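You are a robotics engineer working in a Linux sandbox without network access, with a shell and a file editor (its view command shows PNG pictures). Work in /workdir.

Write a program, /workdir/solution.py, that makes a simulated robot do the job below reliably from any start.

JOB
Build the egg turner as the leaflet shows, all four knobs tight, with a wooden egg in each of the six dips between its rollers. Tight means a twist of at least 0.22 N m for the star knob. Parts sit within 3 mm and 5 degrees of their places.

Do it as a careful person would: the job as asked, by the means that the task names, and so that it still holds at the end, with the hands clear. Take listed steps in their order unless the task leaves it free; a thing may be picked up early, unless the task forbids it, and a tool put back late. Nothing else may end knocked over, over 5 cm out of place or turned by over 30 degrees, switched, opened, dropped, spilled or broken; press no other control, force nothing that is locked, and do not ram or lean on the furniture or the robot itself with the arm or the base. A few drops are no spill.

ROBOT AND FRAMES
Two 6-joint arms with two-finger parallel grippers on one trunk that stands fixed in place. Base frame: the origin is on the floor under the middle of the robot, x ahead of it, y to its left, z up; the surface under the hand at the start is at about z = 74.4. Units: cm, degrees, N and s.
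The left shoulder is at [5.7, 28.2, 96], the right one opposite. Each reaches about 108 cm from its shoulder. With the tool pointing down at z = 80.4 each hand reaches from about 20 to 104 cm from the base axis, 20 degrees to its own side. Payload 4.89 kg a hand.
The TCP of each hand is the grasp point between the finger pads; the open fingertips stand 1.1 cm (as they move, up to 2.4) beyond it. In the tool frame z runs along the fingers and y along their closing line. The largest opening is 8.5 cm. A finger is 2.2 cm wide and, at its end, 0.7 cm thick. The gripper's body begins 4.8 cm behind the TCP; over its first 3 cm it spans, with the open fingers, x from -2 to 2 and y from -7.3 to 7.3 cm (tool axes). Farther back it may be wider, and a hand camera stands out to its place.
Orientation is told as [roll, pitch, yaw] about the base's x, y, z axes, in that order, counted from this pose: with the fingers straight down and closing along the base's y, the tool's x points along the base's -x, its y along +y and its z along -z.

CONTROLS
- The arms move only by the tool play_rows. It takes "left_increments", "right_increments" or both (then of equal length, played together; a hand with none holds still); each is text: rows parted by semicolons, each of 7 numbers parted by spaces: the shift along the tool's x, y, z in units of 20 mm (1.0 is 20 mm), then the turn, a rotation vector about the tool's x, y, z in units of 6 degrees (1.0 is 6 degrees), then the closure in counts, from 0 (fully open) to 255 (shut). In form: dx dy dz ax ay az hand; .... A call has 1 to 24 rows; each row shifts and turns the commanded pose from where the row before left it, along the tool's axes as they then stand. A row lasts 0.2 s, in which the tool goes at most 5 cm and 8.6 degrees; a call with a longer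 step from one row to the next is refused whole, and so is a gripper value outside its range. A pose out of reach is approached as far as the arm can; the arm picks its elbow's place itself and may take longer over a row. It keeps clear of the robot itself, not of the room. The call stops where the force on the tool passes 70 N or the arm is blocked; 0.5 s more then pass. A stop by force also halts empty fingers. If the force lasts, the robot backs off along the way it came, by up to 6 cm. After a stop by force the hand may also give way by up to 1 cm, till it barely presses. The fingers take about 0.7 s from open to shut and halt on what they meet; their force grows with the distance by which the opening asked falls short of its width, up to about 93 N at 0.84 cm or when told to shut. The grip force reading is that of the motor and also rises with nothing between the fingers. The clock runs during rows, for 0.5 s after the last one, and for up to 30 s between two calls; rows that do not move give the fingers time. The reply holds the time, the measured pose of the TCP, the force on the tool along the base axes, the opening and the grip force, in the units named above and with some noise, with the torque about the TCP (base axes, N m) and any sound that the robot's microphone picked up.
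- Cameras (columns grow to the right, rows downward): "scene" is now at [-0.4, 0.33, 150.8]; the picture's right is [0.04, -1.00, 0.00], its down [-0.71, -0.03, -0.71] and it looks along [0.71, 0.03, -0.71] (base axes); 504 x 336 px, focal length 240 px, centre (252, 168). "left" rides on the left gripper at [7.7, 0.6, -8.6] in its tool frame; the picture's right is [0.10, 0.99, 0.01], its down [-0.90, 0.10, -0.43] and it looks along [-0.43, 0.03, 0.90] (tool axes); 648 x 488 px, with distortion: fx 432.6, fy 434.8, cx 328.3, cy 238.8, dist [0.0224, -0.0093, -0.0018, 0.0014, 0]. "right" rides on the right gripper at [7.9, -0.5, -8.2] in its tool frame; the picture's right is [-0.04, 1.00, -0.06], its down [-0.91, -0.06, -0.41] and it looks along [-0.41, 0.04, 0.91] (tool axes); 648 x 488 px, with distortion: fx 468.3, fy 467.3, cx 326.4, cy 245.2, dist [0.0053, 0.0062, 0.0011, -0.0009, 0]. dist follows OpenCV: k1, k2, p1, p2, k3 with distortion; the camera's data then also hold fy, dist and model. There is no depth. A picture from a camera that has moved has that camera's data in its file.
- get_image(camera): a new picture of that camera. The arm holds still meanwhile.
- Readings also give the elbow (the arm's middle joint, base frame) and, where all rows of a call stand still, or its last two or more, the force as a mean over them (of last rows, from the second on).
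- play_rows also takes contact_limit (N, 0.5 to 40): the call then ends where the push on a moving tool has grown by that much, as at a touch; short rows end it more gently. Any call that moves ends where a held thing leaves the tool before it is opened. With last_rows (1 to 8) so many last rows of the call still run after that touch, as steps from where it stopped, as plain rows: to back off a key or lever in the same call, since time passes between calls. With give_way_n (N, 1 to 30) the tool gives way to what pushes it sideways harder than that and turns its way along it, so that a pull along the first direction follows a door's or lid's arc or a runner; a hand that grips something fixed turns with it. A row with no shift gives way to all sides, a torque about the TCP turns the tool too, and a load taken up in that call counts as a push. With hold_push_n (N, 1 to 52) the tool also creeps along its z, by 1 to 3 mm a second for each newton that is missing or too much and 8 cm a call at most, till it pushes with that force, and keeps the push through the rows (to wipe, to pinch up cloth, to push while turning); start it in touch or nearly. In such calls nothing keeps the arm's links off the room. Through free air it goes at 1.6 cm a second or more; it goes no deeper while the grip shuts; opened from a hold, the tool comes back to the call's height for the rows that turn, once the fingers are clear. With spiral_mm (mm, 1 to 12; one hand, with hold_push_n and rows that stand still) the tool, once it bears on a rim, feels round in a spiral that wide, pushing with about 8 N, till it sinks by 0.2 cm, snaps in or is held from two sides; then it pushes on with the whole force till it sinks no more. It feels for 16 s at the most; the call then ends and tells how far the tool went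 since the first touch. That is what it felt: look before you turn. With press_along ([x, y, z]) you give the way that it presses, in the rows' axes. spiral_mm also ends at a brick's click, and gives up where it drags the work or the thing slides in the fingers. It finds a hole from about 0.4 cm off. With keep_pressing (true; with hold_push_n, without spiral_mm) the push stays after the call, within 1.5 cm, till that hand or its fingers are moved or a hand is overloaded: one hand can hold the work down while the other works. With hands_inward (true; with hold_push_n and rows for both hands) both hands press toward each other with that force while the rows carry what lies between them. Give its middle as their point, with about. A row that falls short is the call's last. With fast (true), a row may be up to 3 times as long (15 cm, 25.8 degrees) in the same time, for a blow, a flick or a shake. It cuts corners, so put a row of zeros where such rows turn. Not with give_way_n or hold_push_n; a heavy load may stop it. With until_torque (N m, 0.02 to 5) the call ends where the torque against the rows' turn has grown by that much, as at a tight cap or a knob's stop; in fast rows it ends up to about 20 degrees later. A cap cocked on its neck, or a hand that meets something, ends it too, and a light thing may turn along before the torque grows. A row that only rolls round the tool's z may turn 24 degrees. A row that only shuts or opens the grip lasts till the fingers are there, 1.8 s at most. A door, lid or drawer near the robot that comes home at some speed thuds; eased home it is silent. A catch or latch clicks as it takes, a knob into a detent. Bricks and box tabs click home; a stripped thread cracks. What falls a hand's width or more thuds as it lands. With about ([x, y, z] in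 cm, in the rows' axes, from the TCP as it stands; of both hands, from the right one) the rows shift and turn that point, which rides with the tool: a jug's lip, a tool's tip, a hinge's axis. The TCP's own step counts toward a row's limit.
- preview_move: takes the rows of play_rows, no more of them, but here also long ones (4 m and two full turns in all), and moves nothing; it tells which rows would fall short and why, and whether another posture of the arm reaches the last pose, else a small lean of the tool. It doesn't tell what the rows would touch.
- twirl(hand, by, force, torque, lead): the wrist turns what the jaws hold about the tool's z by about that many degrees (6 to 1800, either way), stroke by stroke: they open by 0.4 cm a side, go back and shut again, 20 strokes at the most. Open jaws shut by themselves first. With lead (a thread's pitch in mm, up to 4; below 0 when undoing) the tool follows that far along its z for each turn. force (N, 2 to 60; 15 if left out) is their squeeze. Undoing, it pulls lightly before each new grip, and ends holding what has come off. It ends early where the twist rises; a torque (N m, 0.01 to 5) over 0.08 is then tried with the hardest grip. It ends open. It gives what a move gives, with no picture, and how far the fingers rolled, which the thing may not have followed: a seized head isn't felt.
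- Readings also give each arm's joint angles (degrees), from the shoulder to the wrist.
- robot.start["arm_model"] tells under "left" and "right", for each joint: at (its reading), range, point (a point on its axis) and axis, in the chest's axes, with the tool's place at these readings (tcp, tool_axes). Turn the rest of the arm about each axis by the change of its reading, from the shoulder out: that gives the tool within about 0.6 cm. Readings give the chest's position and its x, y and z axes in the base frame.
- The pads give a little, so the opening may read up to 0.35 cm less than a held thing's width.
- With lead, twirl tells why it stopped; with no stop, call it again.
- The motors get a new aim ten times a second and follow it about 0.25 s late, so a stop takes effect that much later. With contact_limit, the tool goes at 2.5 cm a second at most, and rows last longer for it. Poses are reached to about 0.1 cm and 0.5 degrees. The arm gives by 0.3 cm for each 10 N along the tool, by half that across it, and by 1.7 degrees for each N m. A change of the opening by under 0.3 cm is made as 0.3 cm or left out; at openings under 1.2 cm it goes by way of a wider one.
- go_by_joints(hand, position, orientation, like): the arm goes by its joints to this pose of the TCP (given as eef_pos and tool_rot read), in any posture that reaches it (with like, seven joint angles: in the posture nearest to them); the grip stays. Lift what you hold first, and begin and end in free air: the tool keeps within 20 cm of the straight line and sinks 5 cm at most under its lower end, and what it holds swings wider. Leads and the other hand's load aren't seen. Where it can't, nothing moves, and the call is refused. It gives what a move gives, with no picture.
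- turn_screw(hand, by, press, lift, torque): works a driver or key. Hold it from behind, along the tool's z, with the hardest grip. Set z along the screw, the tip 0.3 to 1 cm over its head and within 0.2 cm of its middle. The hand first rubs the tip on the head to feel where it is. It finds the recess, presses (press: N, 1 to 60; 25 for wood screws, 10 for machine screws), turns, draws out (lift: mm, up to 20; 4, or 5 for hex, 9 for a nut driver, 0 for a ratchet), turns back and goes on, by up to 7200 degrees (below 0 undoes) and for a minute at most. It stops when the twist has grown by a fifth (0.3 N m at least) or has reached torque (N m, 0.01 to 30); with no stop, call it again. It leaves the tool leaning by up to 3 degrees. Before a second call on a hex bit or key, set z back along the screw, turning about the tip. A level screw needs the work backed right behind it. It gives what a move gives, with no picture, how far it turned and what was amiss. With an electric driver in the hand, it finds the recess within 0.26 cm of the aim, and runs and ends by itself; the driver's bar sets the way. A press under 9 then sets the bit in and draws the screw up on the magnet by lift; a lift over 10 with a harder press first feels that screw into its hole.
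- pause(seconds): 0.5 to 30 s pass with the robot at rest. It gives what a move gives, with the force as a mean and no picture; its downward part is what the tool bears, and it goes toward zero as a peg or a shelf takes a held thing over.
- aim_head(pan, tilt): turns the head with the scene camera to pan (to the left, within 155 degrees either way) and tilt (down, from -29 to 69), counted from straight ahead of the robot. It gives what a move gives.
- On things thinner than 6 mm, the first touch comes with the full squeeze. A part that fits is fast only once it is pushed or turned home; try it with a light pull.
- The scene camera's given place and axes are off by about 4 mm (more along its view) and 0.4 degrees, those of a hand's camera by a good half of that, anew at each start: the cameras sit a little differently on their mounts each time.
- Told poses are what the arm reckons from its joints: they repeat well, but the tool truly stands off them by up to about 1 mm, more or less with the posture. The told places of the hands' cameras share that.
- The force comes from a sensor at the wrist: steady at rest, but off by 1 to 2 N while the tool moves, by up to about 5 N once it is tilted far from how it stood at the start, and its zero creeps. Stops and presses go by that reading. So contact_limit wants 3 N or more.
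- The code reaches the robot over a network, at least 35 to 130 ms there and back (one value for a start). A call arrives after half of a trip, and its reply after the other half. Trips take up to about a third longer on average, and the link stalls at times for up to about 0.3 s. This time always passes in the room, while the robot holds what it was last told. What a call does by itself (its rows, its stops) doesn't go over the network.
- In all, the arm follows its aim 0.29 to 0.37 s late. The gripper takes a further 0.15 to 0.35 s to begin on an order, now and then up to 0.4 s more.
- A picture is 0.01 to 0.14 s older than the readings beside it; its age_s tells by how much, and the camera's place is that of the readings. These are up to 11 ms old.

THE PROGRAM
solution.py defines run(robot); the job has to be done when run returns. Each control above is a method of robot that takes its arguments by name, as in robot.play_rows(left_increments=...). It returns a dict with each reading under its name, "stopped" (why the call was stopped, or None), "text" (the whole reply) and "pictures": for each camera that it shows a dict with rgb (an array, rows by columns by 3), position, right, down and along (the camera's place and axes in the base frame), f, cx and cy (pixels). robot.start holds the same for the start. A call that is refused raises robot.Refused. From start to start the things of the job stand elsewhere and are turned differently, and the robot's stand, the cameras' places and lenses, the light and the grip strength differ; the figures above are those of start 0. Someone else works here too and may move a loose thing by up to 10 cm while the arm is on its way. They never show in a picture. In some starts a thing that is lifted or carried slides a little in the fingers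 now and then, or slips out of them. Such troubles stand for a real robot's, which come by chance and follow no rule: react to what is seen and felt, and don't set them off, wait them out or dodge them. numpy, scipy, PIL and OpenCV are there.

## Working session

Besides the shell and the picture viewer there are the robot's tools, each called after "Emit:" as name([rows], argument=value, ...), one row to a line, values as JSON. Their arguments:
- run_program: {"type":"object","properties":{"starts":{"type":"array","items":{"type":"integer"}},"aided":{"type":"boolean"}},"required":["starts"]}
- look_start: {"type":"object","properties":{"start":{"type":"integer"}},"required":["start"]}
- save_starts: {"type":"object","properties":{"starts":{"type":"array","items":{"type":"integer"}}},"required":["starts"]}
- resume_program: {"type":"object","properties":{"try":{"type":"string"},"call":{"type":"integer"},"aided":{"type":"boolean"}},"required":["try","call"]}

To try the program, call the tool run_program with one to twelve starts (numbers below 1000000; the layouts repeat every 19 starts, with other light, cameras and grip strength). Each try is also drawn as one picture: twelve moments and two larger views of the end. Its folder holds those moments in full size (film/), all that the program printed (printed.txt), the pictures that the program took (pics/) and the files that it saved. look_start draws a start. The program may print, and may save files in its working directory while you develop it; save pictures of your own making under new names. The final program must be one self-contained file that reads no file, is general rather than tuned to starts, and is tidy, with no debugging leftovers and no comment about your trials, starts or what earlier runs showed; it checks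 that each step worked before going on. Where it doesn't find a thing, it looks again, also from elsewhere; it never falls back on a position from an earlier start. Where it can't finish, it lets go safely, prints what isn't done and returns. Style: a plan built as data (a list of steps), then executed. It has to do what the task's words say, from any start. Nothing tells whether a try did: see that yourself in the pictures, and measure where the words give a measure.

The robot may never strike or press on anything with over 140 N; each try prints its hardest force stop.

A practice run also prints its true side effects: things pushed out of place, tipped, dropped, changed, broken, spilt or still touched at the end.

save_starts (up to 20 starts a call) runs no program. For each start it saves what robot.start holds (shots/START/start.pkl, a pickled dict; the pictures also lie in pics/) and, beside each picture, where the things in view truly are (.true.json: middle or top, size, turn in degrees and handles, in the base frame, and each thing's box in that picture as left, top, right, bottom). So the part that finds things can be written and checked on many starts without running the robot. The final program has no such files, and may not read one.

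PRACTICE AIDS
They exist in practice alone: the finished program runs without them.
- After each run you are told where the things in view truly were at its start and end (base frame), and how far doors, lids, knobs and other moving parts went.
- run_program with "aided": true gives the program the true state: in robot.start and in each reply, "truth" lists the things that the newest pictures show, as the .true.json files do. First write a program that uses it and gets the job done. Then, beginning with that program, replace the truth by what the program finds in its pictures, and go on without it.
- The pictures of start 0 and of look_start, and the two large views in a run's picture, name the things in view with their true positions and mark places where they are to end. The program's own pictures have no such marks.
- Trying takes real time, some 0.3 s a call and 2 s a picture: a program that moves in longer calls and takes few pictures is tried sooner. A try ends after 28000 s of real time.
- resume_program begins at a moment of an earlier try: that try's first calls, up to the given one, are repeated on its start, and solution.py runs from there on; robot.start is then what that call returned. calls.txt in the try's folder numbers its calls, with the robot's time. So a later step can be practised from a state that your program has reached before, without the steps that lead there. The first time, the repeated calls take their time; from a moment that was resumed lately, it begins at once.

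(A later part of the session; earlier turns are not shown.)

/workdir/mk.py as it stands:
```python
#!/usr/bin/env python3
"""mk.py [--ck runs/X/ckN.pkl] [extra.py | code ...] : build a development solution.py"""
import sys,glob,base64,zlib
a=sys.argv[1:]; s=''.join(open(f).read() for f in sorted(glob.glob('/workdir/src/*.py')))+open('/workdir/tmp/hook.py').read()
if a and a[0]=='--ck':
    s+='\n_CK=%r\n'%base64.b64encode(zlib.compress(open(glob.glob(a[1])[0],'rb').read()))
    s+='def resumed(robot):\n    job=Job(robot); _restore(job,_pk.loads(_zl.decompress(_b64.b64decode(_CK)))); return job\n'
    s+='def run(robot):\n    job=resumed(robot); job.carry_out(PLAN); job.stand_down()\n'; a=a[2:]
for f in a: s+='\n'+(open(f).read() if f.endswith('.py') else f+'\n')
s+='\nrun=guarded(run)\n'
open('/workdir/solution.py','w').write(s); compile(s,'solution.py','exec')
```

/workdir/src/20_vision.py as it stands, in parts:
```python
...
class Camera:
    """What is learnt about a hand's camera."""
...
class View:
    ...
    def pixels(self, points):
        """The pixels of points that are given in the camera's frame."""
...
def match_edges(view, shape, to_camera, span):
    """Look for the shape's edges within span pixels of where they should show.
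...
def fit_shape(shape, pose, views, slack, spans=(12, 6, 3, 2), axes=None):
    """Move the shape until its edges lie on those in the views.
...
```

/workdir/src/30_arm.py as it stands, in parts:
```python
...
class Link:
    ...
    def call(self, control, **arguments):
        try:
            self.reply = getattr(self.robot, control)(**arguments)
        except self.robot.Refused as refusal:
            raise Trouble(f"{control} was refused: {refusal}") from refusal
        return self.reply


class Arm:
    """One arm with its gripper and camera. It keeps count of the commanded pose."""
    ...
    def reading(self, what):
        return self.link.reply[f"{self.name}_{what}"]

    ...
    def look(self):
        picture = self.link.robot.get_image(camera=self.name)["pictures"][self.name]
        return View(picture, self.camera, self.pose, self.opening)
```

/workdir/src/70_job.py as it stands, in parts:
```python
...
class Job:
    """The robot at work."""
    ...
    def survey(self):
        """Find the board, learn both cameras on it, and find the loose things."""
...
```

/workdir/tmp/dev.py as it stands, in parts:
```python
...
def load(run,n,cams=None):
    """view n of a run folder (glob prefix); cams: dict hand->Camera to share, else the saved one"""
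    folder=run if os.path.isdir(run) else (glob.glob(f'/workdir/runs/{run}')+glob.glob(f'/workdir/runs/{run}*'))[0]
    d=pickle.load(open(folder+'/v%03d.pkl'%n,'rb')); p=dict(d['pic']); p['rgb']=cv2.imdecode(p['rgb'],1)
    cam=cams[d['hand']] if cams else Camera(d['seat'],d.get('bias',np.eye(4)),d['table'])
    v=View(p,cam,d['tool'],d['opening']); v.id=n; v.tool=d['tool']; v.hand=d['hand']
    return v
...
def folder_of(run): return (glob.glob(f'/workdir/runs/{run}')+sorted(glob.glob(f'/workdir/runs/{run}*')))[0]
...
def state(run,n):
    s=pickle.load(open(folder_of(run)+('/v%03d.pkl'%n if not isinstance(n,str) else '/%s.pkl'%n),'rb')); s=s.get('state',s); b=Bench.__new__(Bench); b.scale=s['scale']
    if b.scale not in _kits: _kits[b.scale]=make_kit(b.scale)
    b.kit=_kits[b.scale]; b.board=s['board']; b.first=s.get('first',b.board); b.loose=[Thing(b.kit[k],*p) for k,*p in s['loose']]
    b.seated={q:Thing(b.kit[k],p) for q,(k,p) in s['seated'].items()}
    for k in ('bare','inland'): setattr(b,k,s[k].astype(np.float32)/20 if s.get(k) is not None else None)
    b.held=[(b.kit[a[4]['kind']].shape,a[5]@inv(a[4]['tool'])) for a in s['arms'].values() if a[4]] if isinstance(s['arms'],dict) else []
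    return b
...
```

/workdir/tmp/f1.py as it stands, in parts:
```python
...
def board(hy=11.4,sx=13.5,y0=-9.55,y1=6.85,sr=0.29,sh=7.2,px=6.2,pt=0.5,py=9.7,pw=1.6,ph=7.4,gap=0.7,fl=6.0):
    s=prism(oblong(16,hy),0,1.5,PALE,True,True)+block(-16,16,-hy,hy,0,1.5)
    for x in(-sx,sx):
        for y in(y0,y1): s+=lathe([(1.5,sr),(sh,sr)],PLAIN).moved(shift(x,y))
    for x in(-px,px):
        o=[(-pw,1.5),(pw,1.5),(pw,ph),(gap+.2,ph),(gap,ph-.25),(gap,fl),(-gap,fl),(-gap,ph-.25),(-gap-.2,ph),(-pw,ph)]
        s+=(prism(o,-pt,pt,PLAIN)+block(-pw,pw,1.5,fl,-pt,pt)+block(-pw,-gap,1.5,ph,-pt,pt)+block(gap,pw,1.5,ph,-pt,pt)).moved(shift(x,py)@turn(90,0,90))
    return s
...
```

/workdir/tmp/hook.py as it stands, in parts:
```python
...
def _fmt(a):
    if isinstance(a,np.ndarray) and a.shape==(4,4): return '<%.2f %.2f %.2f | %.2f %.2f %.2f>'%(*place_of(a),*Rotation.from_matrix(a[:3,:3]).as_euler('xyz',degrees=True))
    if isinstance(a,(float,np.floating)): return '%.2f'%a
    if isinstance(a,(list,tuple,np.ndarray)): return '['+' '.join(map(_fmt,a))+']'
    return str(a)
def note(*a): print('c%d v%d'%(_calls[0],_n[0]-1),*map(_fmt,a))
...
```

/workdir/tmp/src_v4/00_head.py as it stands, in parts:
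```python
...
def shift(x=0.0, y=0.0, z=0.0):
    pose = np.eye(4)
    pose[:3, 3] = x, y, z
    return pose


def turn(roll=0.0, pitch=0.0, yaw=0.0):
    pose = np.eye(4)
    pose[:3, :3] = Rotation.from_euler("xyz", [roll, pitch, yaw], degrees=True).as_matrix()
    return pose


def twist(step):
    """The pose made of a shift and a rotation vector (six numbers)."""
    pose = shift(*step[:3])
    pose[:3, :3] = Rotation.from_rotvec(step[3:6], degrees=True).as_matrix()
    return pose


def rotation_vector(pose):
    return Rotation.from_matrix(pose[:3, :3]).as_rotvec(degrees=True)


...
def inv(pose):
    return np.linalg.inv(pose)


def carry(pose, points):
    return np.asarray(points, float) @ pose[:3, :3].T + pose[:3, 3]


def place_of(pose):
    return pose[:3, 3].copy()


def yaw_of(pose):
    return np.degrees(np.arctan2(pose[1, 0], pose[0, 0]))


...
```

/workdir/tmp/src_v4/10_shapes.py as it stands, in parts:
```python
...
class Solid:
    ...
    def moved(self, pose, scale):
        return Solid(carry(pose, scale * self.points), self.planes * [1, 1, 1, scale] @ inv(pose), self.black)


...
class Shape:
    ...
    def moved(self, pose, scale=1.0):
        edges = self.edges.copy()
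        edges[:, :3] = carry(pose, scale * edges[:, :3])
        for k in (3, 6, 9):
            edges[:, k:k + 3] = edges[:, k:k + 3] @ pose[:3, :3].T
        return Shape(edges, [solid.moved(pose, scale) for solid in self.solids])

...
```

View /workdir/tmp/a.png

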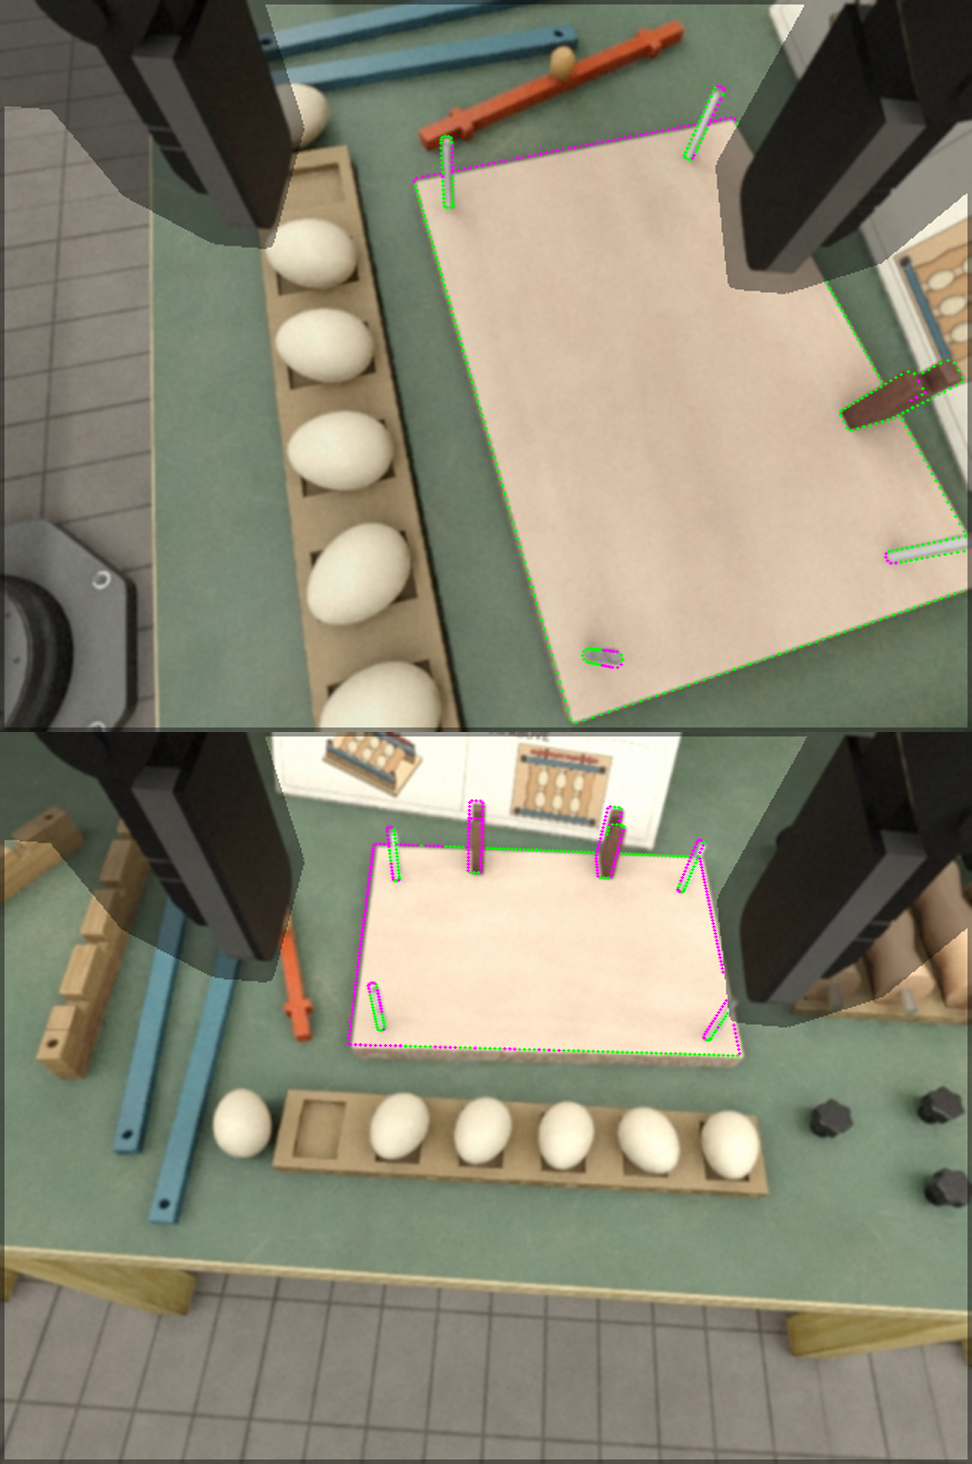

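```bash
cd /workdir && cat > tmp/w3.py <<'E'
exec(open('/workdir/tmp/dev.py').read())
from scipy.optimize import least_squares
def full(run,hand,ids,st,lens):
    S=pickle.load(open(folder_of(run)+'/v014.pkl','rb'))['state']; b=state(run,st)
    cam=Camera(S['arms'][hand][0].copy(),table=S['arms'][hand][1]); V=[load(run,n,{hand:cam}) for n in ids]
    f0,c0,d0=V[0].focal.copy(),V[0].centre.copy(),V[0].distortion.copy(); sh=b.kit['board'].shape; seat0=cam.seat
    x=np.r_[np.zeros(4),place_of(seat0),rotation_vector(seat0),np.zeros(5)]
    def setx(x):
        cam.seat=twist(x[4:10])
        for v in V: v.focal=f0*(1+x[10]+np.array([1,-1])*x[11]); v.centre=c0+x[12:14]; v.distortion=d0+[x[14],0,0,0,0]
        return b.board@shift(x[0],x[1],-1.8*x[3])@turn(yaw=x[2])@np.diag([1+x[3]]*3+[1])
    sl=np.r_[1,1,3,.05,.3,.3,.3,.4,.4,.4,lens]
    for span in (10,6,4,3,2):
        T=setx(x); M=[match_edges(v,sh,inv(v.pose)@T,span) for v in V]
        def res(x):
            T=setx(x); return np.concatenate([w*((v.pixels(carry(inv(v.pose)@T,P))-f)*n).sum(1) for v,(P,n,f,w) in zip(V,M)]+[x/sl*.3])
        r=least_squares(res,x,loss='soft_l1',f_scale=span/4,x_scale=sl); x=r.x
    T=setx(x); sup=[fit_shape(sh.moved(np.eye(4),1+x[3]),T@np.diag([1/(1+x[3])]*3+[1]),[v],(1e-4,),(2,)).support for v in V]
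    print(run[-3:],hand[0],'rms %.2f'%np.sqrt((r.fun**2).mean()),_fmt(sup),'seat',_fmt(x[4:10]),'f %.4f %.4f c %.1f %.1f k %.3f'%tuple(x[10:]),'s %.4f'%(b.scale*(1+x[3])),_fmt(f0),_fmt(d0[:2]))
if __name__=='__main__':
  for s in sys.argv[2].split(','):
    run=f'{sys.argv[1]}_start{s}'
    for hand,ids,st in (('left',range(6,11),11),('right',(2,3,11,12,13),14)):
        for lens in ([1e-6]*5,[.02,.01,10,10,.03]): full(run,hand,ids,st,lens)
E
python3 - <<'E'
import pickle
d=pickle.load(open('/workdir/runs/036_start119/v008.pkl','rb'))['pic']; d.pop('rgb'); print(d)
E
timeout 500 python3 tmp/w3.py 036 119,122,127,114
```

```text
{'position': array([ 74.  , -10.97, 108.68]), 'right': array([-0.9765,  0.2115, -0.0414]), 'down': array([0.1792, 0.9037, 0.3889]), 'along': array([ 0.1196,  0.3724, -0.9204]), 'f': 413.2, 'cx': 320.4, 'cy': 237.5, 'fy': 413.8, 'dist': array([-0.0263,  0.008 , -0.0007,  0.0001,  0.    ]), 'model': 'radial', 'age_s': 0.09}
119 l rms 0.67 [0.97 0.97 0.90 0.98 0.73] seat [-0.32 0.31 -0.23 -0.08 0.81 0.25] f -0.0000 0.0000 c -0.0 0.0 k -0.000 s 1.0030 [413.20 413.80] [-0.03 0.01]
119 l rms 0.63 [0.97 0.98 0.94 0.97 0.89] seat [-0.37 0.23 -0.53 -0.35 0.12 0.31] f 0.0061 0.0008 c -5.5 1.4 k 0.004 s 1.0058 [413.20 413.80] [-0.03 0.01]
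119 r rms 0.40 [0.98 0.99 0.95 0.98 0.98] seat [-0.05 0.03 0.03 0.16 -0.23 -0.11] f 0.0000 0.0000 c 0.0 -0.0 k -0.000 s 0.9994 [427.70 429.10] [-0.02 0.01]
119 r rms 0.40 [0.98 0.99 0.96 0.98 0.98] seat [-0.04 0.01 -0.17 0.02 -0.17 -0.14] f 0.0056 0.0000 c 0.6 0.7 k -0.003 s 1.0006 [427.70 429.10] [-0.02 0.01]
122 l rms 0.46 [0.97 0.98 0.97 0.97 0.98] seat [-0.29 -0.43 -0.23 0.02 0.21 0.30] f 0.0000 0.0000 c -0.0 -0.0 k 0.000 s 1.0315 [410.70 410.10] [-0.04 -0.00]
122 l rms 0.43 [0.97 0.98 0.98 0.97 0.99] seat [-0.31 -0.44 -0.50 -0.23 -0.09 0.34] f 0.0061 -0.0002 c -2.3 1.7 k -0.000 s 1.0320 [410.70 410.10] [-0.04 -0.00]
122 r rms 0.44 [0.98 0.98 0.94 0.98 0.98] seat [0.18 0.05 0.25 -0.51 0.02 -0.03] f 0.0000 -0.0000 c -0.0 0.0 k -0.000 s 1.0339 [483.20 483.60] [-0.05 0.01]
122 r rms 0.42 [0.98 0.98 0.94 0.98 0.98] seat [0.12 -0.07 0.16 -0.54 0.00 -0.15] f 0.0044 -0.0018 c -1.1 -1.2 k -0.000 s 1.0332 [483.20 483.60] [-0.05 0.01]
127 l rms 0.39 [0.96 0.98 0.97 0.96 0.98] seat [0.06 0.08 -0.60 -0.03 -0.22 -0.06] f 0.0000 -0.0000 c 0.0 -0.0 k 0.000 s 0.9448 [406.60 407.80] [0.03 -0.00]
127 l rms 0.36 [0.96 0.98 0.97 0.96 0.98] seat [0.08 0.06 -0.61 -0.04 -0.03 -0.05] f 0.0015 -0.0005 c 1.6 -0.3 k -0.005 s 0.9448 [406.60 407.80] [0.03 -0.00]
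127 r rms 0.38 [0.98 0.97 0.98 0.95 0.96] seat [-0.04 -0.24 0.24 -0.16 0.08 -0.40] f 0.0000 0.0000 c -0.0 -0.0 k 0.000 s 0.9441 [433.10 433.00] [0.02 0.00]
127 r rms 0.38 [0.98 0.97 0.98 0.95 0.96] seat [-0.05 -0.26 0.06 -0.21 0.10 -0.43] f 0.0047 0.0001 c 0.1 0.1 k -0.001 s 0.9449 [433.10 433.00] [0.02 0.00]
114 l rms 0.49 [0.95 0.97 0.96 0.91 0.97] seat [-0.10 0.13 0.02 -0.13 0.21 0.04] f 0.0000 0.0000 c -0.0 -0.0 k -0.000 s 0.9698 [396.30 396.20] [-0.01 -0.00]
114 l rms 0.49 [0.95 0.97 0.95 0.91 0.98] seat [-0.11 0.09 -0.05 -0.17 0.16 0.08] f 0.0026 -0.0003 c -0.4 -0.2 k -0.002 s 0.9702 [396.30 396.20] [-0.01 -0.00]
114 r rms 0.54 [0.97 0.96 0.96 0.95 0.97] seat [0.10 -0.20 -0.24 -0.17 -0.22 0.04] f 0.0000 0.0000 c 0.0 -0.0 k -0.000 s 0.9691 [452.70 453.30] [0.01 0.01]
114 r rms 0.52 [0.96 0.97 0.97 0.95 0.98] seat [0.14 -0.24 -0.32 -0.04 -0.03 -0.01] f 0.0022 -0.0001 c 2.2 -1.8 k -0.002 s 0.9704 [452.70 453.30] [0.01 0.01]
```

```bash
cd /workdir && cat > tmp/w4.py <<'E'
exec(open('/workdir/tmp/dev.py').read())
from scipy.optimize import least_squares
def full(run,hand,ids,st,mode):
    S=pickle.load(open(folder_of(run)+'/v014.pkl','rb'))['state']; b=state(run,st)
    cam=Camera(S['arms'][hand][0].copy(),table=S['arms'][hand][1]); V=[load(run,n,{hand:cam}) for n in ids]
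    told=[v.told.copy() for v in V]; sh=b.kit['board'].shape; seat0=cam.seat
    x=np.r_[np.zeros(4),place_of(seat0),rotation_vector(seat0),np.zeros(6)]
    def setx(x):
        cam.seat=twist(x[4:10])
        for k,(v,t) in enumerate(zip(V,told)):
            c=shift(*place_of(v.tool)); on=mode=='tilt' or mode==k or mode=='wide' and k<2
            v.told=c@twist(x[10:16]*on)@inv(c)@t
        return b.board@shift(x[0],x[1],-1.8*x[3])@turn(yaw=x[2])@np.diag([1+x[3]]*3+[1])
    sl=np.r_[1,1,3,.05,.3,.3,.3,.4,.4,.4,[1e-5 if mode=='tilt' else .5]*3,[.5]*3]
    for span in (10,6,4,3,2):
        T=setx(x); M=[match_edges(v,sh,inv(v.pose)@T,span) for v in V]
        def res(x):
            T=setx(x); return np.concatenate([w*((v.pixels(carry(inv(v.pose)@T,P))-f)*n).sum(1) for v,(P,n,f,w) in zip(V,M)]+[x/sl*.3])
        r=least_squares(res,x,loss='soft_l1',f_scale=span/4,x_scale=sl); x=r.x
    T=setx(x); sup=[fit_shape(sh.moved(np.eye(4),1+x[3]),T@np.diag([1/(1+x[3])]*3+[1]),[v],(1e-4,),(2,)).support for v in V]
    print(run[-3:],hand[0],mode,'rms %.2f'%np.sqrt((r.fun**2).mean()),_fmt(sup),'seat',_fmt(x[4:10]),'extra',_fmt(x[10:]),'s %.4f'%(b.scale*(1+x[3])),_fmt(T[:2,3]),'%.2f'%yaw_of(T))
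if __name__=='__main__':
  run='036_start119'
  for mode in (None,'tilt','wide',0,1,2,3,4): full(run,'left',range(6,11),11,mode)
  full(run,'right',(2,3,11,12,13),14,'tilt')
E
timeout 550 python3 tmp/w4.py
```

```text
119 l None rms 0.68 [0.97 0.97 0.90 0.97 0.73] seat [-0.32 0.31 -0.23 -0.08 0.81 0.26] extra [0.00 0.00 0.00 0.00 0.00 0.00] s 1.0030 [88.49 1.34] -86.49
119 l tilt rms 0.52 [0.97 0.96 0.95 0.98 0.99] seat [-0.06 0.15 -0.14 -0.31 0.47 -0.33] extra [0.00 -0.00 -0.00 0.62 0.20 -0.40] s 1.0014 [88.38 1.60] -86.53
119 l wide rms 0.57 [0.98 0.98 0.88 0.97 0.97] seat [0.16 0.22 -0.21 -0.16 -0.01 0.49] extra [0.24 -0.12 0.46 0.55 0.52 0.22] s 1.0055 [88.50 1.24] -86.93
119 l 0 rms 0.59 [0.98 0.98 0.91 0.98 0.92] seat [-0.23 0.23 -0.09 -0.18 0.66 -0.56] extra [-0.15 -0.20 0.27 0.40 0.62 0.15] s 1.0012 [88.47 1.44] -85.71
119 l 1 rms 0.54 [0.97 0.98 0.80 0.97 0.98] seat [0.01 0.30 0.15 0.01 0.24 0.41] extra [0.24 -0.01 0.17 0.34 0.14 0.09] s 0.9959 [88.41 1.28] -86.81
119 l 2 rms 0.65 [0.96 0.96 0.95 0.94 0.90] seat [-0.29 0.18 -0.11 -0.24 0.71 0.29] extra [-0.21 -0.28 0.12 0.40 -0.38 0.02] s 1.0052 [88.50 1.27] -86.55
119 l 3 rms 0.69 [0.97 0.98 0.94 0.98 0.71] seat [-0.31 0.36 -0.36 -0.05 0.82 0.37] extra [0.10 -0.00 -0.09 -0.16 0.12 -0.04] s 1.0045 [88.51 1.31] -86.59
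119 l 4 rms 0.58 [0.98 0.97 0.92 0.95 0.99] seat [-0.38 0.36 -0.32 -0.03 0.89 0.31] extra [0.44 -0.08 -0.15 0.18 1.00 -0.14] s 1.0035 [88.50 1.33] -86.54
119 r tilt rms 0.39 [0.98 0.99 0.95 0.98 0.98] seat [-0.13 0.02 -0.02 0.12 -0.01 -0.42] extra [0.00 0.00 -0.00 -0.05 0.04 -0.43] s 1.0006 [88.28 1.29] -86.84
```

```bash
cd /workdir && sed -n '1,40p' runs/036_start119/calls.txt | cut -c1-200; python3 - <<'E'
import pickle,glob,numpy as np
for f in sorted(glob.glob('/workdir/runs/03[16]_start*')):
    A={'left':[],'right':[]}
    for n in range(14):
        d=pickle.load(open(f+'/v%03d.pkl'%n,'rb')); A[d['hand']].append(d['pic']['age_s'])
    print(f[-12:],{k:(min(v),max(v)) for k,v in A.items()})
E
```

```text
1 2.8 s play_rows
2 4.5 s play_rows
3 4.6 s get_image
4 6.2 s play_rows
5 6.2 s get_image
6 8.2 s play_rows
7 8.2 s get_image
8 10.0 s play_rows
9 10.0 s get_image
10 13.0 s play_rows
11 15.5 s play_rows
12 15.7 s get_image
13 17.2 s play_rows
14 17.3 s get_image
15 19.2 s play_rows
16 19.3 s get_image
17 21.0 s play_rows
18 21.1 s get_image
19 27.6 s play_rows
20 32.3 s play_rows
21 34.6 s play_rows
22 38.3 s play_rows
23 38.4 s get_image
24 41.1 s play_rows
25 41.2 s get_image
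26 44.3 s play_rows
27 44.4 s get_image
28 47.9 s play_rows
29 52.9 s play_rows
30 58.2 s play_rows
31 60.5 s play_rows
32 64.2 s play_rows
33 64.3 s get_image
34 67.0 s play_rows
35 67.1 s get_image
36 70.2 s play_rows
37 70.3 s get_image
38 103.8 s play_rows
39 106.7 s play_rows
40 106.8 s get_image
031_start102 {'left': (0.027, 0.049), 'right': (0.02, 0.049)}
031_start103 {'left': (0.015, 0.035), 'right': (0.015, 0.046)}
031_start104 {'left': (0.016, 0.04), 'right': (0.015, 0.039)}
031_start105 {'left': (0.092, 0.115), 'right': (0.085, 0.104)}
031_start106 {'left': (0.022, 0.053), 'right': (0.028, 0.053)}
031_start107 {'left': (0.109, 0.142), 'right': (0.11, 0.135)}
031_start111 {'left': (0.031, 0.056), 'right': (0.023, 0.052)}
031_start112 {'left': (0.021, 0.05), 'right': (0.019, 0.049)}
/031_start95 {'left': (0.03, 0.044), 'right': (0.014, 0.046)}
/031_start96 {'left': (0.019, 0.048), 'right': (0.017, 0.046)}
/031_start97 {'left': (0.019, 0.042), 'right': (0.028, 0.051)}
/031_start99 {'left': (0.102, 0.131), 'right': (0.11, 0.133)}
036_start114 {'left': (0.078, 0.1), 'right': (0.086, 0.109)}
036_start116 {'left': (0.026, 0.044), 'right': (0.022, 0.038)}
036_start117 {'left': (0.021, 0.048), 'right': (0.015, 0.043)}
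036_start118 {'left': (0.097, 0.126), 'right': (0.094, 0.113)}
036_start119 {'left': (0.086, 0.118), 'right': (0.09, 0.117)}
036_start120 {'left': (0.032, 0.052), 'right': (0.026, 0.049)}
036_start122 {'left': (0.11, 0.142), 'right': (0.109, 0.139)}
036_start126 {'left': (0.014, 0.042), 'right': (0.016, 0.045)}
036_start127 {'left': (0.022, 0.049), 'right': (0.022, 0.054)}
036_start128 {'left': (0.027, 0.051), 'right': (0.018, 0.043)}
036_start129 {'left': (0.022, 0.051), 'right': (0.026, 0.033)}
036_start132 {'left': (0.024, 0.043), 'right': (0.026, 0.049)}
```

```bash
cd /workdir && cat > tmp/y1.py <<'E'
_look1=Arm.look
def _look2(self):
    a=self.link.robot.get_image(camera=self.name)["pictures"][self.name]
    self.link.call("pause",seconds=0.5)
    v=_look1(self)
    g=[cv2.GaussianBlur(np.asarray(a['rgb'],np.float32),(0,0),.7).mean(2).astype('u1'),v.rgb.mean(2).astype('u1')]
    p=cv2.goodFeaturesToTrack(g[0],150,.02,8,mask=v.clear.astype('u1'))
    q,ok,_=cv2.calcOpticalFlowPyrLK(g[0],g[1],p,None); d=(q-p)[ok>0]
    note('flow',self.name,a['age_s'],np.median(d,0),np.median(np.linalg.norm(d,axis=1)),np.array(a['position'])-place_of(v.told),self.reading('joint angles'))
    return v
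Arm.look=_look2
def run(robot):
    job=Job(robot); job.survey(); job.arms[0].look()
    for a in job.arms: note(a.name,a.camera.seat,a.camera.bias)
E
./mk.py tmp/y1.py
```

```text
(no output)
```

Emit:
run_program(starts=[119])

```text
start 119: the program ran to its end; ended at 109 s after 68 calls; force stops 0; side effects: none; picture: runs/037_start119/film.png
truly, at the start (base frame, cm): turner base board middle [88.2, 1.5, 78.6], turned -87.0 degrees; notched rail middle [86.0, 55.9, 76.7], turned -30.0 degrees; blue keeper strip middle [80.6, 34.5, 75.5], turned 8.0 degrees; notched rail middle [86.7, 40.4, 76.7], turned 5.0 degrees; blue keeper strip middle [75.6, 28.9, 75.5], turned 3.0 degrees; red push bar middle [88.0, 25.1, 76.5], turned -160.0 degrees; beech roller middle [93.1, -23.1, 77.7], turned -88.0 degrees; beech roller middle [93.3, -29.6, 77.7], turned -88.0 degrees; beech roller middle [93.5, -36.0, 77.7], turned -88.0 degrees; beech roller middle [93.7, -42.4, 77.7], turned -88.0 degrees; white wooden egg middle [68.5, 23.8, 76.9], turned -75.0 degrees; white wooden egg middle [68.9, 12.0, 77.5], turned 71.0 degrees; white wooden egg middle [69.0, 5.7, 77.5], turned 72.0 degrees; white wooden egg middle [69.2, -0.5, 77.5], turned 79.0 degrees; white wooden egg middle [69.2, -6.8, 77.5], turned 121.0 degrees; white wooden egg middle [69.4, -12.9, 77.5], turned 91.0 degrees
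truly, at the end (base frame, cm): turner base board middle [88.2, 1.5, 78.6], turned -87.0 degrees; notched rail middle [86.0, 55.9, 76.7], turned -30.0 degrees; blue keeper strip middle [80.6, 34.5, 75.5], turned 8.0 degrees; notched rail middle [86.7, 40.4, 76.7], turned 5.0 degrees; blue keeper strip middle [75.6, 28.9, 75.5], turned 3.0 degrees; red push bar middle [88.0, 25.1, 76.5], turned -160.0 degrees; beech roller middle [93.1, -23.1, 77.7], turned -88.0 degrees; beech roller middle [93.3, -29.6, 77.7], turned -88.0 degrees; beech roller middle [93.5, -36.0, 77.7], turned -88.0 degrees; beech roller middle [93.7, -42.4, 77.7], turned -88.0 degrees; white wooden egg middle [68.5, 23.8, 76.9], turned -75.0 degrees; white wooden egg middle [68.9, 12.0, 77.5], turned 71.0 degrees; white wooden egg middle [69.0, 5.7, 77.5], turned 72.0 degrees; white wooden egg middle [69.2, -0.5, 77.5], turned 79.0 degrees; white wooden egg middle [69.2, -6.8, 77.5], turned 121.0 degrees; white wooden egg middle [69.4, -12.9, 77.5], turned 91.0 degrees
```

```bash
cd /workdir && grep -v '^ *$' runs/037_start119/printed.txt | cut -c1-200
```

```text
c4 v0 flow right 0.11 [0.97 1.35] 1.79 [-0.04 -0.01 0.01] [-15.50 -1.30 0.00 94.70 93.40 90.00 -15.40]
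c7 v1 flow right 0.10 [0.96 -1.16] 1.69 [0.05 -0.05 0.00] [-23.30 10.10 0.00 85.90 107.20 85.30 -22.90]
c10 v2 flow right 0.12 [-1.77 0.04] 1.78 [0.01 0.07 -0.05] [2.60 9.20 0.00 87.20 108.50 90.30 2.70]
c13 v3 flow right 0.11 [-0.36 -0.01] 0.49 [-0.02 0.03 -0.01] [23.80 16.60 0.00 74.90 94.30 91.30 23.90]
c17 v4 flow left 0.11 [0.24 -0.01] 0.30 [0.02 -0.01 0.02] [-15.50 -1.40 0.00 94.80 93.70 90.10 -15.50]
c20 v5 flow left 0.10 [-0.49 -0.84] 1.06 [0.02 0.05 -0.01] [-23.30 10.30 0.00 85.60 106.70 85.30 -23.00]
c23 v6 flow left 0.10 [1.38 -0.23] 1.42 [0.01 -0.01 0.00] [2.80 9.30 0.00 87.20 108.60 90.80 2.70]
c26 v7 flow left 0.12 [1.31 1.36] 1.81 [-0.08 -0.02 0.05] [23.80 16.70 0.00 74.80 94.10 91.20 23.70]
c32 v8 flow left 0.12 [-0.12 0.29] 0.58 [0.00 -0.02 0.02] [23.90 52.30 0.00 33.60 86.00 89.80 97.50]
c35 v9 flow left 0.12 [-0.00 0.82] 0.86 [0.00 0.03 0.01] [23.90 37.20 0.00 62.20 106.70 93.80 27.50]
c38 v10 flow left 0.11 [-0.38 0.37] 0.73 [0.01 0.01 0.00] [12.40 40.70 0.00 54.80 97.10 85.10 -73.70]
c45 v11 flow right 0.10 [-0.10 0.13] 0.37 [-0.01 0.01 0.01] [24.50 52.90 0.00 31.60 84.40 89.80 90.90]
c48 v12 flow right 0.11 [0.33 0.19] 0.49 [0.00 -0.03 0.00] [23.70 37.40 0.00 61.40 106.10 93.00 20.10]
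c51 v13 flow right 0.10 [-0.24 -0.13] 0.36 [0.02 -0.02 -0.02] [13.00 44.30 0.00 47.70 92.70 85.20 -80.60]
c53 v14 flow right 0.11 [0.02 0.02] 0.12 [0.00 0.00 0.01] [13.00 44.30 0.00 47.70 92.70 85.20 -80.60]
c53 v14 right <-0.18 0.04 -0.10 | 0.17 -0.06 -0.17> <0.00 0.00 0.00 | 0.00 0.00 0.00>
c53 v14 left <-0.26 0.41 -0.36 | 0.08 0.70 0.25> <-0.17 -0.03 -0.11 | 0.00 0.00 0.00>
```

```bash
cd /workdir && sed -i "s/run='036_start119'/run='037_start119'/" tmp/w4.py && timeout 550 python3 tmp/w4.py; python3 - <<'E'
import pickle
d=pickle.load(open('/workdir/shots/0/start.pkl','rb')); print(d['arm_model']['left'])
E
```

```text
119 l None rms 0.57 [0.98 0.97 0.88 0.98 0.71] seat [-0.25 0.38 -0.32 0.04 0.66 0.24] extra [0.00 0.00 0.00 0.00 0.00 0.00] s 1.0045 [88.49 1.34] -86.48
119 l tilt rms 0.46 [0.98 0.98 0.96 0.98 0.99] seat [0.02 0.16 -0.20 -0.28 0.29 -0.30] extra [0.00 -0.00 0.00 0.60 0.23 -0.31] s 1.0025 [88.37 1.60] -86.53
119 l wide rms 0.59 [0.98 0.98 0.90 0.96 0.91] seat [0.14 0.16 -0.18 -0.22 0.01 0.37] extra [0.32 -0.18 0.48 0.47 0.70 0.20] s 1.0039 [88.48 1.28] -86.81
119 l 0 rms 0.64 [0.98 0.98 0.88 0.97 0.82] seat [-0.15 0.27 -0.07 -0.09 0.50 -0.17] extra [0.05 -0.22 0.24 0.27 0.54 0.12] s 0.9997 [88.45 1.38] -86.14
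119 l 1 rms 0.57 [0.97 0.98 0.80 0.97 0.94] seat [0.02 0.24 0.03 -0.07 0.20 0.36] extra [0.24 -0.01 0.17 0.30 0.25 0.02] s 0.9985 [88.42 1.29] -86.78
119 l 2 rms 0.55 [0.98 0.97 0.95 0.96 0.94] seat [-0.19 0.29 -0.17 -0.07 0.49 0.25] extra [-0.17 -0.40 0.13 0.58 -0.20 0.03] s 1.0061 [88.49 1.24] -86.56
119 l 3 rms 0.59 [0.98 0.97 0.82 0.98 0.76] seat [-0.21 0.23 -0.25 -0.11 0.61 0.17] extra [0.17 -0.08 0.07 0.16 0.22 0.04] s 1.0047 [88.50 1.35] -86.48
119 l 4 rms 0.51 [0.98 0.98 0.89 0.97 0.99] seat [-0.22 0.41 -0.37 0.08 0.68 0.25] extra [0.25 -0.04 -0.16 0.13 0.78 -0.03] s 1.0051 [88.48 1.36] -86.49
119 r tilt rms 0.37 [0.98 0.99 0.96 0.97 0.99] seat [-0.28 0.05 -0.16 0.15 0.25 -0.72] extra [-0.00 -0.00 0.00 0.04 0.01 -0.71] s 1.0054 [88.35 1.32] -86.79
{'at': [1.39, 22.98, 0.0, 81.91, 104.95, 90.0, 1.38], 'range': [[-170.0, 170.0], [-95.0, 112.0], [0.0, 0.0], [2.0, 164.0], [-66.0, 273.0], [-170.0, 170.0], [-175.0, 175.0]], 'point': [[6.0, 42.0, 0.0], [5.67, 28.2, 0.0], [5.67, 28.2, 0.0], [22.57, 40.9, 39.13], [60.45, 39.98, 29.05], [60.14, 27.28, 29.05], [70.15, 27.04, 19.06]], 'axis': [[0.0, 0.0, -1.0], [0.0242, 0.9997, 0.0], [0.0, 0.0, 0.0], [0.0242, 0.9997, 0.0], [-0.0242, -0.9997, 0.0], [0.9997, -0.0242, 0.001], [-0.001, 0.0001, 1.0]], 'slides': [False, False, False, False, False, False, False], 'tcp': [70.16, 27.04, 4.86], 'tool_axes': [[-1.0, 0.0001, -0.001], [0.0001, 1.0, -0.0001], [0.001, -0.0001, -1.0]]}
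```

```bash
cd /workdir && nproc && cat > tmp/w5.py <<'E'
src=open('/workdir/tmp/w4.py').read().split("if __name__")[0].replace("[.5]*3]","[.3,.3,1e-5]]")
exec(src)
run=sys.argv[1]
full(run,'left',range(6,11),11,'tilt'); full(run,'right',(2,3,11,12,13),14,'tilt')
E
ls runs | grep -E '^03[167]_|^026_' | OMP_NUM_THREADS=1 timeout 570 xargs -P 4 -n1 python3 tmp/w5.py 2>&1 | sed 's/extra \[[-0-9.]* [-0-9.]* [-0-9.]* /tilt [/' | cut -c1-140
```

```text
2
Traceback (most recent call last):
  File "/workdir/tmp/w5.py", line 4, in <module>
    full(run,'left',range(6,11),11,'tilt'); full(run,'right',(2,3,11,12,13),14,'tilt')
    ~~~~^^^^^^^^^^^^^^^^^^^^^^^^^^^^^^^^^^
  File "<string>", line 5, in full
  File "<string>", line 43, in load
KeyError: 'right'
Traceback (most recent call last):
  File "/workdir/tmp/w5.py", line 4, in <module>
    full(run,'left',range(6,11),11,'tilt'); full(run,'right',(2,3,11,12,13),14,'tilt')
    ~~~~^^^^^^^^^^^^^^^^^^^^^^^^^^^^^^^^^^
  File "<string>", line 5, in full
  File "<string>", line 43, in load
KeyError: 'right'
Traceback (most recent call last):
  File "/workdir/tmp/w5.py", line 4, in <module>
    full(run,'left',range(6,11),11,'tilt'); full(run,'right',(2,3,11,12,13),14,'tilt')
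    ~~~~^^^^^^^^^^^^^^^^^^^^^^^^^^^^^^^^^^
  File "<string>", line 5, in full
  File "<string>", line 43, in load
KeyError: 'right'
Traceback (most recent call last):
  File "/workdir/tmp/w5.py", line 4, in <module>
    full(run,'left',range(6,11),11,'tilt'); full(run,'right',(2,3,11,12,13),14,'tilt')
    ~~~~^^^^^^^^^^^^^^^^^^^^^^^^^^^^^^^^^^
  File "<string>", line 5, in full
  File "<string>", line 43, in load
KeyError: 'right'
Traceback (most recent call last):
  File "/workdir/tmp/w5.py", line 4, in <module>
    full(run,'left',range(6,11),11,'tilt'); full(run,'right',(2,3,11,12,13),14,'tilt')
    ~~~~^^^^^^^^^^^^^^^^^^^^^^^^^^^^^^^^^^
  File "<string>", line 5, in full
  File "<string>", line 43, in load
KeyError: 'right'
Traceback (most recent call last):
Traceback (most recent call last):
  File "/workdir/tmp/w5.py", line 4, in <module>
    full(run,'left',range(6,11),11,'tilt'); full(run,'right',(2,3,11,12,13),14,'tilt')
    ~~~~^^^^^^^^^^^^^^^^^^^^^^^^^^^^^^^^^^
  File "<string>", line 5, in full
  File "<string>", line 43, in load
KeyError: 'right'
  File "/workdir/tmp/w5.py", line 4, in <module>
    full(run,'left',range(6,11),11,'tilt'); full(run,'right',(2,3,11,12,13),14,'tilt')
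    ~~~~^^^^^^^^^^^^^^^^^^^^^^^^^^^^^^^^^^
  File "<string>", line 5, in full
  File "<string>", line 43, in load
KeyError: 'right'
Traceback (most recent call last):
  File "/workdir/tmp/w5.py", line 4, in <module>
    full(run,'left',range(6,11),11,'tilt'); full(run,'right',(2,3,11,12,13),14,'tilt')
    ~~~~^^^^^^^^^^^^^^^^^^^^^^^^^^^^^^^^^^
  File "<string>", line 5, in full
  File "<string>", line 43, in load
KeyError: 'right'
104 l tilt rms 0.35 [0.98 0.98 0.98 0.98 0.99] seat [-0.18 0.19 -0.12 0.26 -0.17 -0.09] tilt [0.18 0.03 0.00] s 1.0037 [88.03 13.00] -88.01
104 r tilt rms 0.36 [0.99 0.98 0.96 0.97 0.97] seat [-0.03 -0.13 -0.30 -0.18 -0.11 0.07] tilt [0.06 0.03 -0.00] s 1.0048 [88.10 13.01] -88.0
102 l tilt rms 0.39 [0.97 0.99 0.97 0.96 0.98] seat [0.18 0.25 0.29 0.44 0.01 0.20] tilt [0.11 -0.02 0.00] s 0.9509 [84.56 3.13] 87.33
102 r tilt rms 0.42 [0.98 0.98 0.96 0.98 0.97] seat [0.03 -0.14 -0.26 -0.20 -0.08 -0.15] tilt [0.06 -0.17 -0.00] s 0.9502 [84.48 3.05] 87.38
105 l tilt rms 0.43 [0.98 1.00 0.97 0.97 0.98] seat [-0.24 -0.03 -0.27 0.12 0.28 -0.03] tilt [0.05 -0.04 0.00] s 0.9291 [90.33 5.26] -88.08
105 r tilt rms 0.42 [0.99 0.98 0.97 0.97 0.98] seat [-0.03 0.03 0.15 0.03 -0.13 0.05] tilt [-0.00 0.04 -0.00] s 0.9266 [90.26 5.18] -88.21
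103 l tilt rms 0.36 [0.97 0.99 0.98 0.99 0.99] seat [0.09 0.13 -0.57 0.02 -0.06 0.00] tilt [0.05 -0.00 -0.00] s 1.0342 [84.74 9.37] -92.33
103 r tilt rms 0.39 [0.98 0.98 0.95 0.98 0.99] seat [-0.14 -0.02 0.28 -0.13 0.07 0.25] tilt [-0.10 -0.00 -0.00] s 1.0347 [84.78 9.28] -92.33
106 l tilt rms 0.39 [0.96 0.97 0.98 0.97 0.97] seat [-0.01 0.28 0.26 0.04 0.01 -0.07] tilt [0.07 0.06 -0.00] s 0.9703 [85.86 2.15] -84.88
106 r tilt rms 0.42 [0.96 0.98 0.94 0.95 0.97] seat [0.11 -0.18 -0.27 -0.06 -0.19 -0.11] tilt [0.06 0.01 0.00] s 0.9747 [85.90 2.12] -84.96
112 l tilt rms 0.40 [0.96 0.97 0.97 0.98 0.97] seat [-0.12 0.11 0.12 -0.17 0.13 -0.27] tilt [0.06 0.07 -0.00] s 1.0406 [84.90 4.84] -94.39
112 r tilt rms 0.38 [0.98 0.97 0.94 0.98 0.98] seat [0.17 0.01 0.17 -0.20 0.28 -0.09] tilt [0.03 0.12 -0.00] s 1.0401 [84.90 4.74] -94.42
107 l tilt rms 0.47 [0.97 0.99 0.96 0.97 0.99] seat [-0.03 0.10 -0.28 0.04 0.21 0.04] tilt [-0.04 -0.08 -0.00] s 0.9571 [92.44 1.35] -88.35
107 r tilt rms 0.46 [0.76 0.87 0.92 0.96 0.97] seat [-0.05 -0.05 0.16 0.00 0.19 -0.09] tilt [-0.25 0.00 -0.00] s 0.9522 [92.35 1.26] -88.20
111 l tilt rms 0.39 [0.94 0.91 0.98 0.98 0.99] seat [-0.10 0.31 0.19 0.14 0.25 -0.15] tilt [0.02 0.07 0.00] s 0.9973 [84.52 5.28] -92.65
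111 r tilt rms 0.41 [0.98 0.99 0.95 0.97 0.96] seat [-0.06 0.22 -0.28 -0.01 0.11 0.01] tilt [-0.12 -0.11 -0.00] s 0.9966 [84.50 5.20] -92.78
t96 l tilt rms 0.39 [0.96 0.98 0.95 0.97 0.96] seat [0.05 0.02 -0.09 0.15 0.08 0.06] tilt [-0.09 -0.10 0.00] s 0.9454 [87.71 2.96] -97.12
t96 r tilt rms 0.35 [0.98 0.98 0.97 0.97 0.98] seat [-0.25 0.27 0.04 0.23 0.26 0.06] tilt [-0.04 -0.10 -0.00] s 0.9473 [87.74 3.00] -97.08
t95 l tilt rms 0.41 [0.97 0.98 0.96 0.96 0.98] seat [-0.02 0.22 0.01 -0.03 0.06 -0.37] tilt [-0.09 0.05 0.00] s 0.9704 [85.37 0.96] -96.73
t95 r tilt rms 0.36 [0.97 0.99 0.96 0.97 0.97] seat [0.32 -0.13 -0.06 0.09 -0.32 -0.14] tilt [-0.02 -0.00 -0.00] s 0.9698 [85.42 1.01] -96.7
t99 l tilt rms 0.34 [0.96 0.98 0.98 0.97 0.98] seat [-0.11 -0.18 -0.04 0.32 0.03 0.08] tilt [0.09 -0.14 0.00] s 1.0377 [86.66 13.12] -87.74
t99 r tilt rms 0.34 [0.99 0.97 0.99 0.96 0.97] seat [-0.08 -0.08 0.28 0.07 0.18 -0.08] tilt [-0.05 0.04 -0.00] s 1.0406 [86.77 13.00] -87.76
t97 l tilt rms 0.41 [0.95 0.98 0.98 0.96 0.99] seat [-0.14 -0.07 0.20 0.03 0.20 -0.32] tilt [0.14 -0.03 0.00] s 1.0467 [86.23 7.92] 97.03
t97 r tilt rms 0.37 [1.00 0.98 0.99 0.96 0.97] seat [0.06 0.05 -0.28 -0.09 -0.24 -0.12] tilt [0.09 -0.04 0.00] s 1.0455 [86.25 7.87] 96.99
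114 l tilt rms 0.49 [0.95 0.97 0.96 0.91 0.98] seat [-0.13 0.13 0.02 -0.12 0.25 0.08] tilt [-0.07 -0.02 0.00] s 0.9698 [85.51 1.09] -96.74
114 r tilt rms 0.50 [0.97 0.96 0.97 0.95 0.98] seat [0.04 -0.19 -0.25 -0.14 -0.13 0.11] tilt [-0.22 -0.07 0.00] s 0.9698 [85.48 1.04] -96.59
116 l tilt rms 0.40 [0.98 0.98 0.99 0.96 1.00] seat [-0.02 0.18 -0.15 0.18 0.21 -0.29] tilt [-0.00 -0.07 0.00] s 1.0446 [86.19 7.95] 97.04
116 r tilt rms 0.36 [1.00 0.98 0.99 0.96 0.96] seat [0.06 -0.00 -0.15 -0.32 -0.21 -0.08] tilt [-0.01 -0.09 -0.00] s 1.0471 [86.21 7.89] 96.9
117 l tilt rms 0.37 [0.97 0.98 0.99 0.98 0.98] seat [-0.00 0.12 -0.11 0.10 0.07 0.01] tilt [-0.12 -0.05 0.00] s 1.0791 [85.22 6.93] 96.63
117 r tilt rms 0.41 [0.99 0.98 0.98 0.97 0.99] seat [0.01 0.06 0.10 0.24 0.16 -0.12] tilt [0.00 -0.07 -0.00] s 1.0803 [85.24 6.90] 96.72
118 l tilt rms 0.41 [0.97 0.96 0.98 0.96 0.98] seat [-0.05 0.36 -0.37 0.18 0.18 -0.23] tilt [0.13 0.02 0.00] s 1.0359 [86.61 13.13] -87.73
118 r tilt rms 0.39 [0.97 0.98 0.98 0.98 0.98] seat [0.03 0.17 -0.04 -0.07 -0.06 0.31] tilt [0.01 -0.05 0.00] s 1.0393 [86.66 12.92] -87.80
119 l tilt rms 0.53 [0.98 0.97 0.95 0.97 0.99] seat [-0.01 0.15 -0.18 -0.31 0.30 -0.04] tilt [0.60 0.21 -0.00] s 1.0024 [88.39 1.60] -86.47
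119 r tilt rms 0.40 [0.98 0.99 0.96 0.97 0.98] seat [-0.06 0.02 0.02 0.14 -0.21 -0.09] tilt [-0.05 0.03 -0.00] s 0.9995 [88.27 1.29] -86.79
120 l tilt rms 0.37 [0.96 0.97 0.97 0.98 0.99] seat [0.02 -0.00 -0.17 0.28 0.12 0.01] tilt [0.08 -0.05 -0.00] s 1.0504 [86.13 2.65] -93.19
120 r tilt rms 0.40 [0.97 0.98 0.95 0.96 0.97] seat [-0.10 0.01 0.31 0.38 -0.23 0.20] tilt [0.04 -0.11 -0.00] s 1.0525 [86.16 2.64] -93.25
122 l tilt rms 0.40 [0.97 0.98 0.97 0.97 0.99] seat [-0.22 -0.39 -0.23 0.08 0.09 0.20] tilt [0.23 -0.07 0.00] s 1.0312 [84.67 9.35] -92.41
122 r tilt rms 0.42 [0.98 0.98 0.94 0.98 0.98] seat [0.21 0.08 0.28 -0.44 -0.02 -0.10] tilt [0.14 -0.07 -0.00] s 1.0336 [84.74 9.35] -92.33
126 l tilt rms 0.41 [0.97 0.98 0.97 0.96 0.99] seat [-0.06 0.09 0.02 0.11 0.08 -0.17] tilt [0.08 0.05 0.00] s 0.9571 [92.42 1.35] -88.44
126 r tilt rms 0.39 [0.97 0.98 0.92 0.97 0.98] seat [0.00 0.03 0.43 -0.09 0.01 0.24] tilt [0.13 0.02 -0.00] s 0.9568 [92.44 1.36] -88.49
128 l tilt rms 0.35 [0.99 0.99 0.98 0.98 0.99] seat [0.11 0.31 0.28 0.28 0.01 -0.29] tilt [0.17 -0.04 0.00] s 0.9278 [81.14 3.59] 98.00
128 r tilt rms 0.41 [0.99 0.98 0.98 0.97 0.97] seat [0.18 0.02 0.03 -0.07 0.25 0.07] tilt [0.21 -0.03 -0.00] s 0.9272 [81.18 3.60] 97.96
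127 l tilt rms 0.35 [0.97 0.97 0.97 0.96 0.98] seat [-0.02 0.10 -0.61 0.01 -0.10 0.02] tilt [-0.18 -0.05 -0.00] s 0.9451 [89.36 5.22] -92.97
127 r tilt rms 0.36 [0.98 0.97 0.98 0.95 0.96] seat [-0.07 -0.24 0.23 -0.15 0.12 -0.38] tilt [-0.10 -0.02 -0.00] s 0.9444 [89.32 5.09] -93.0
129 l tilt rms 0.39 [0.98 0.99 0.97 0.96 0.97] seat [-0.09 0.15 0.13 0.06 0.01 0.04] tilt [-0.01 -0.04 0.00] s 0.9657 [94.10 5.08] -85.12
129 r tilt rms 0.34 [1.00 0.99 0.98 0.97 0.98] seat [0.00 -0.08 0.34 -0.12 0.12 0.07] tilt [0.01 -0.04 0.00] s 0.9636 [94.11 5.03] -85.23
132 l tilt rms 0.41 [0.97 0.99 0.97 0.98 0.96] seat [-0.21 -0.01 0.48 0.03 -0.14 -0.13] tilt [0.06 0.02 0.00] s 0.9244 [88.87 4.91] -85.41
132 r tilt rms 0.41 [0.99 0.99 0.96 0.97 0.97] seat [-0.06 -0.06 -0.13 -0.13 -0.07 -0.16] tilt [-0.02 0.05 -0.00] s 0.9244 [88.83 4.96] -85.
119 l tilt rms 0.47 [0.98 0.98 0.96 0.98 0.99] seat [0.06 0.16 -0.24 -0.27 0.16 -0.06] tilt [0.59 0.23 -0.00] s 1.0035 [88.38 1.60] -86.48
119 r tilt rms 0.40 [0.98 0.99 0.96 0.98 0.99] seat [-0.17 0.03 -0.09 0.17 -0.07 -0.18] tilt [0.03 -0.00 -0.00] s 1.0034 [88.33 1.33] -86.70
```

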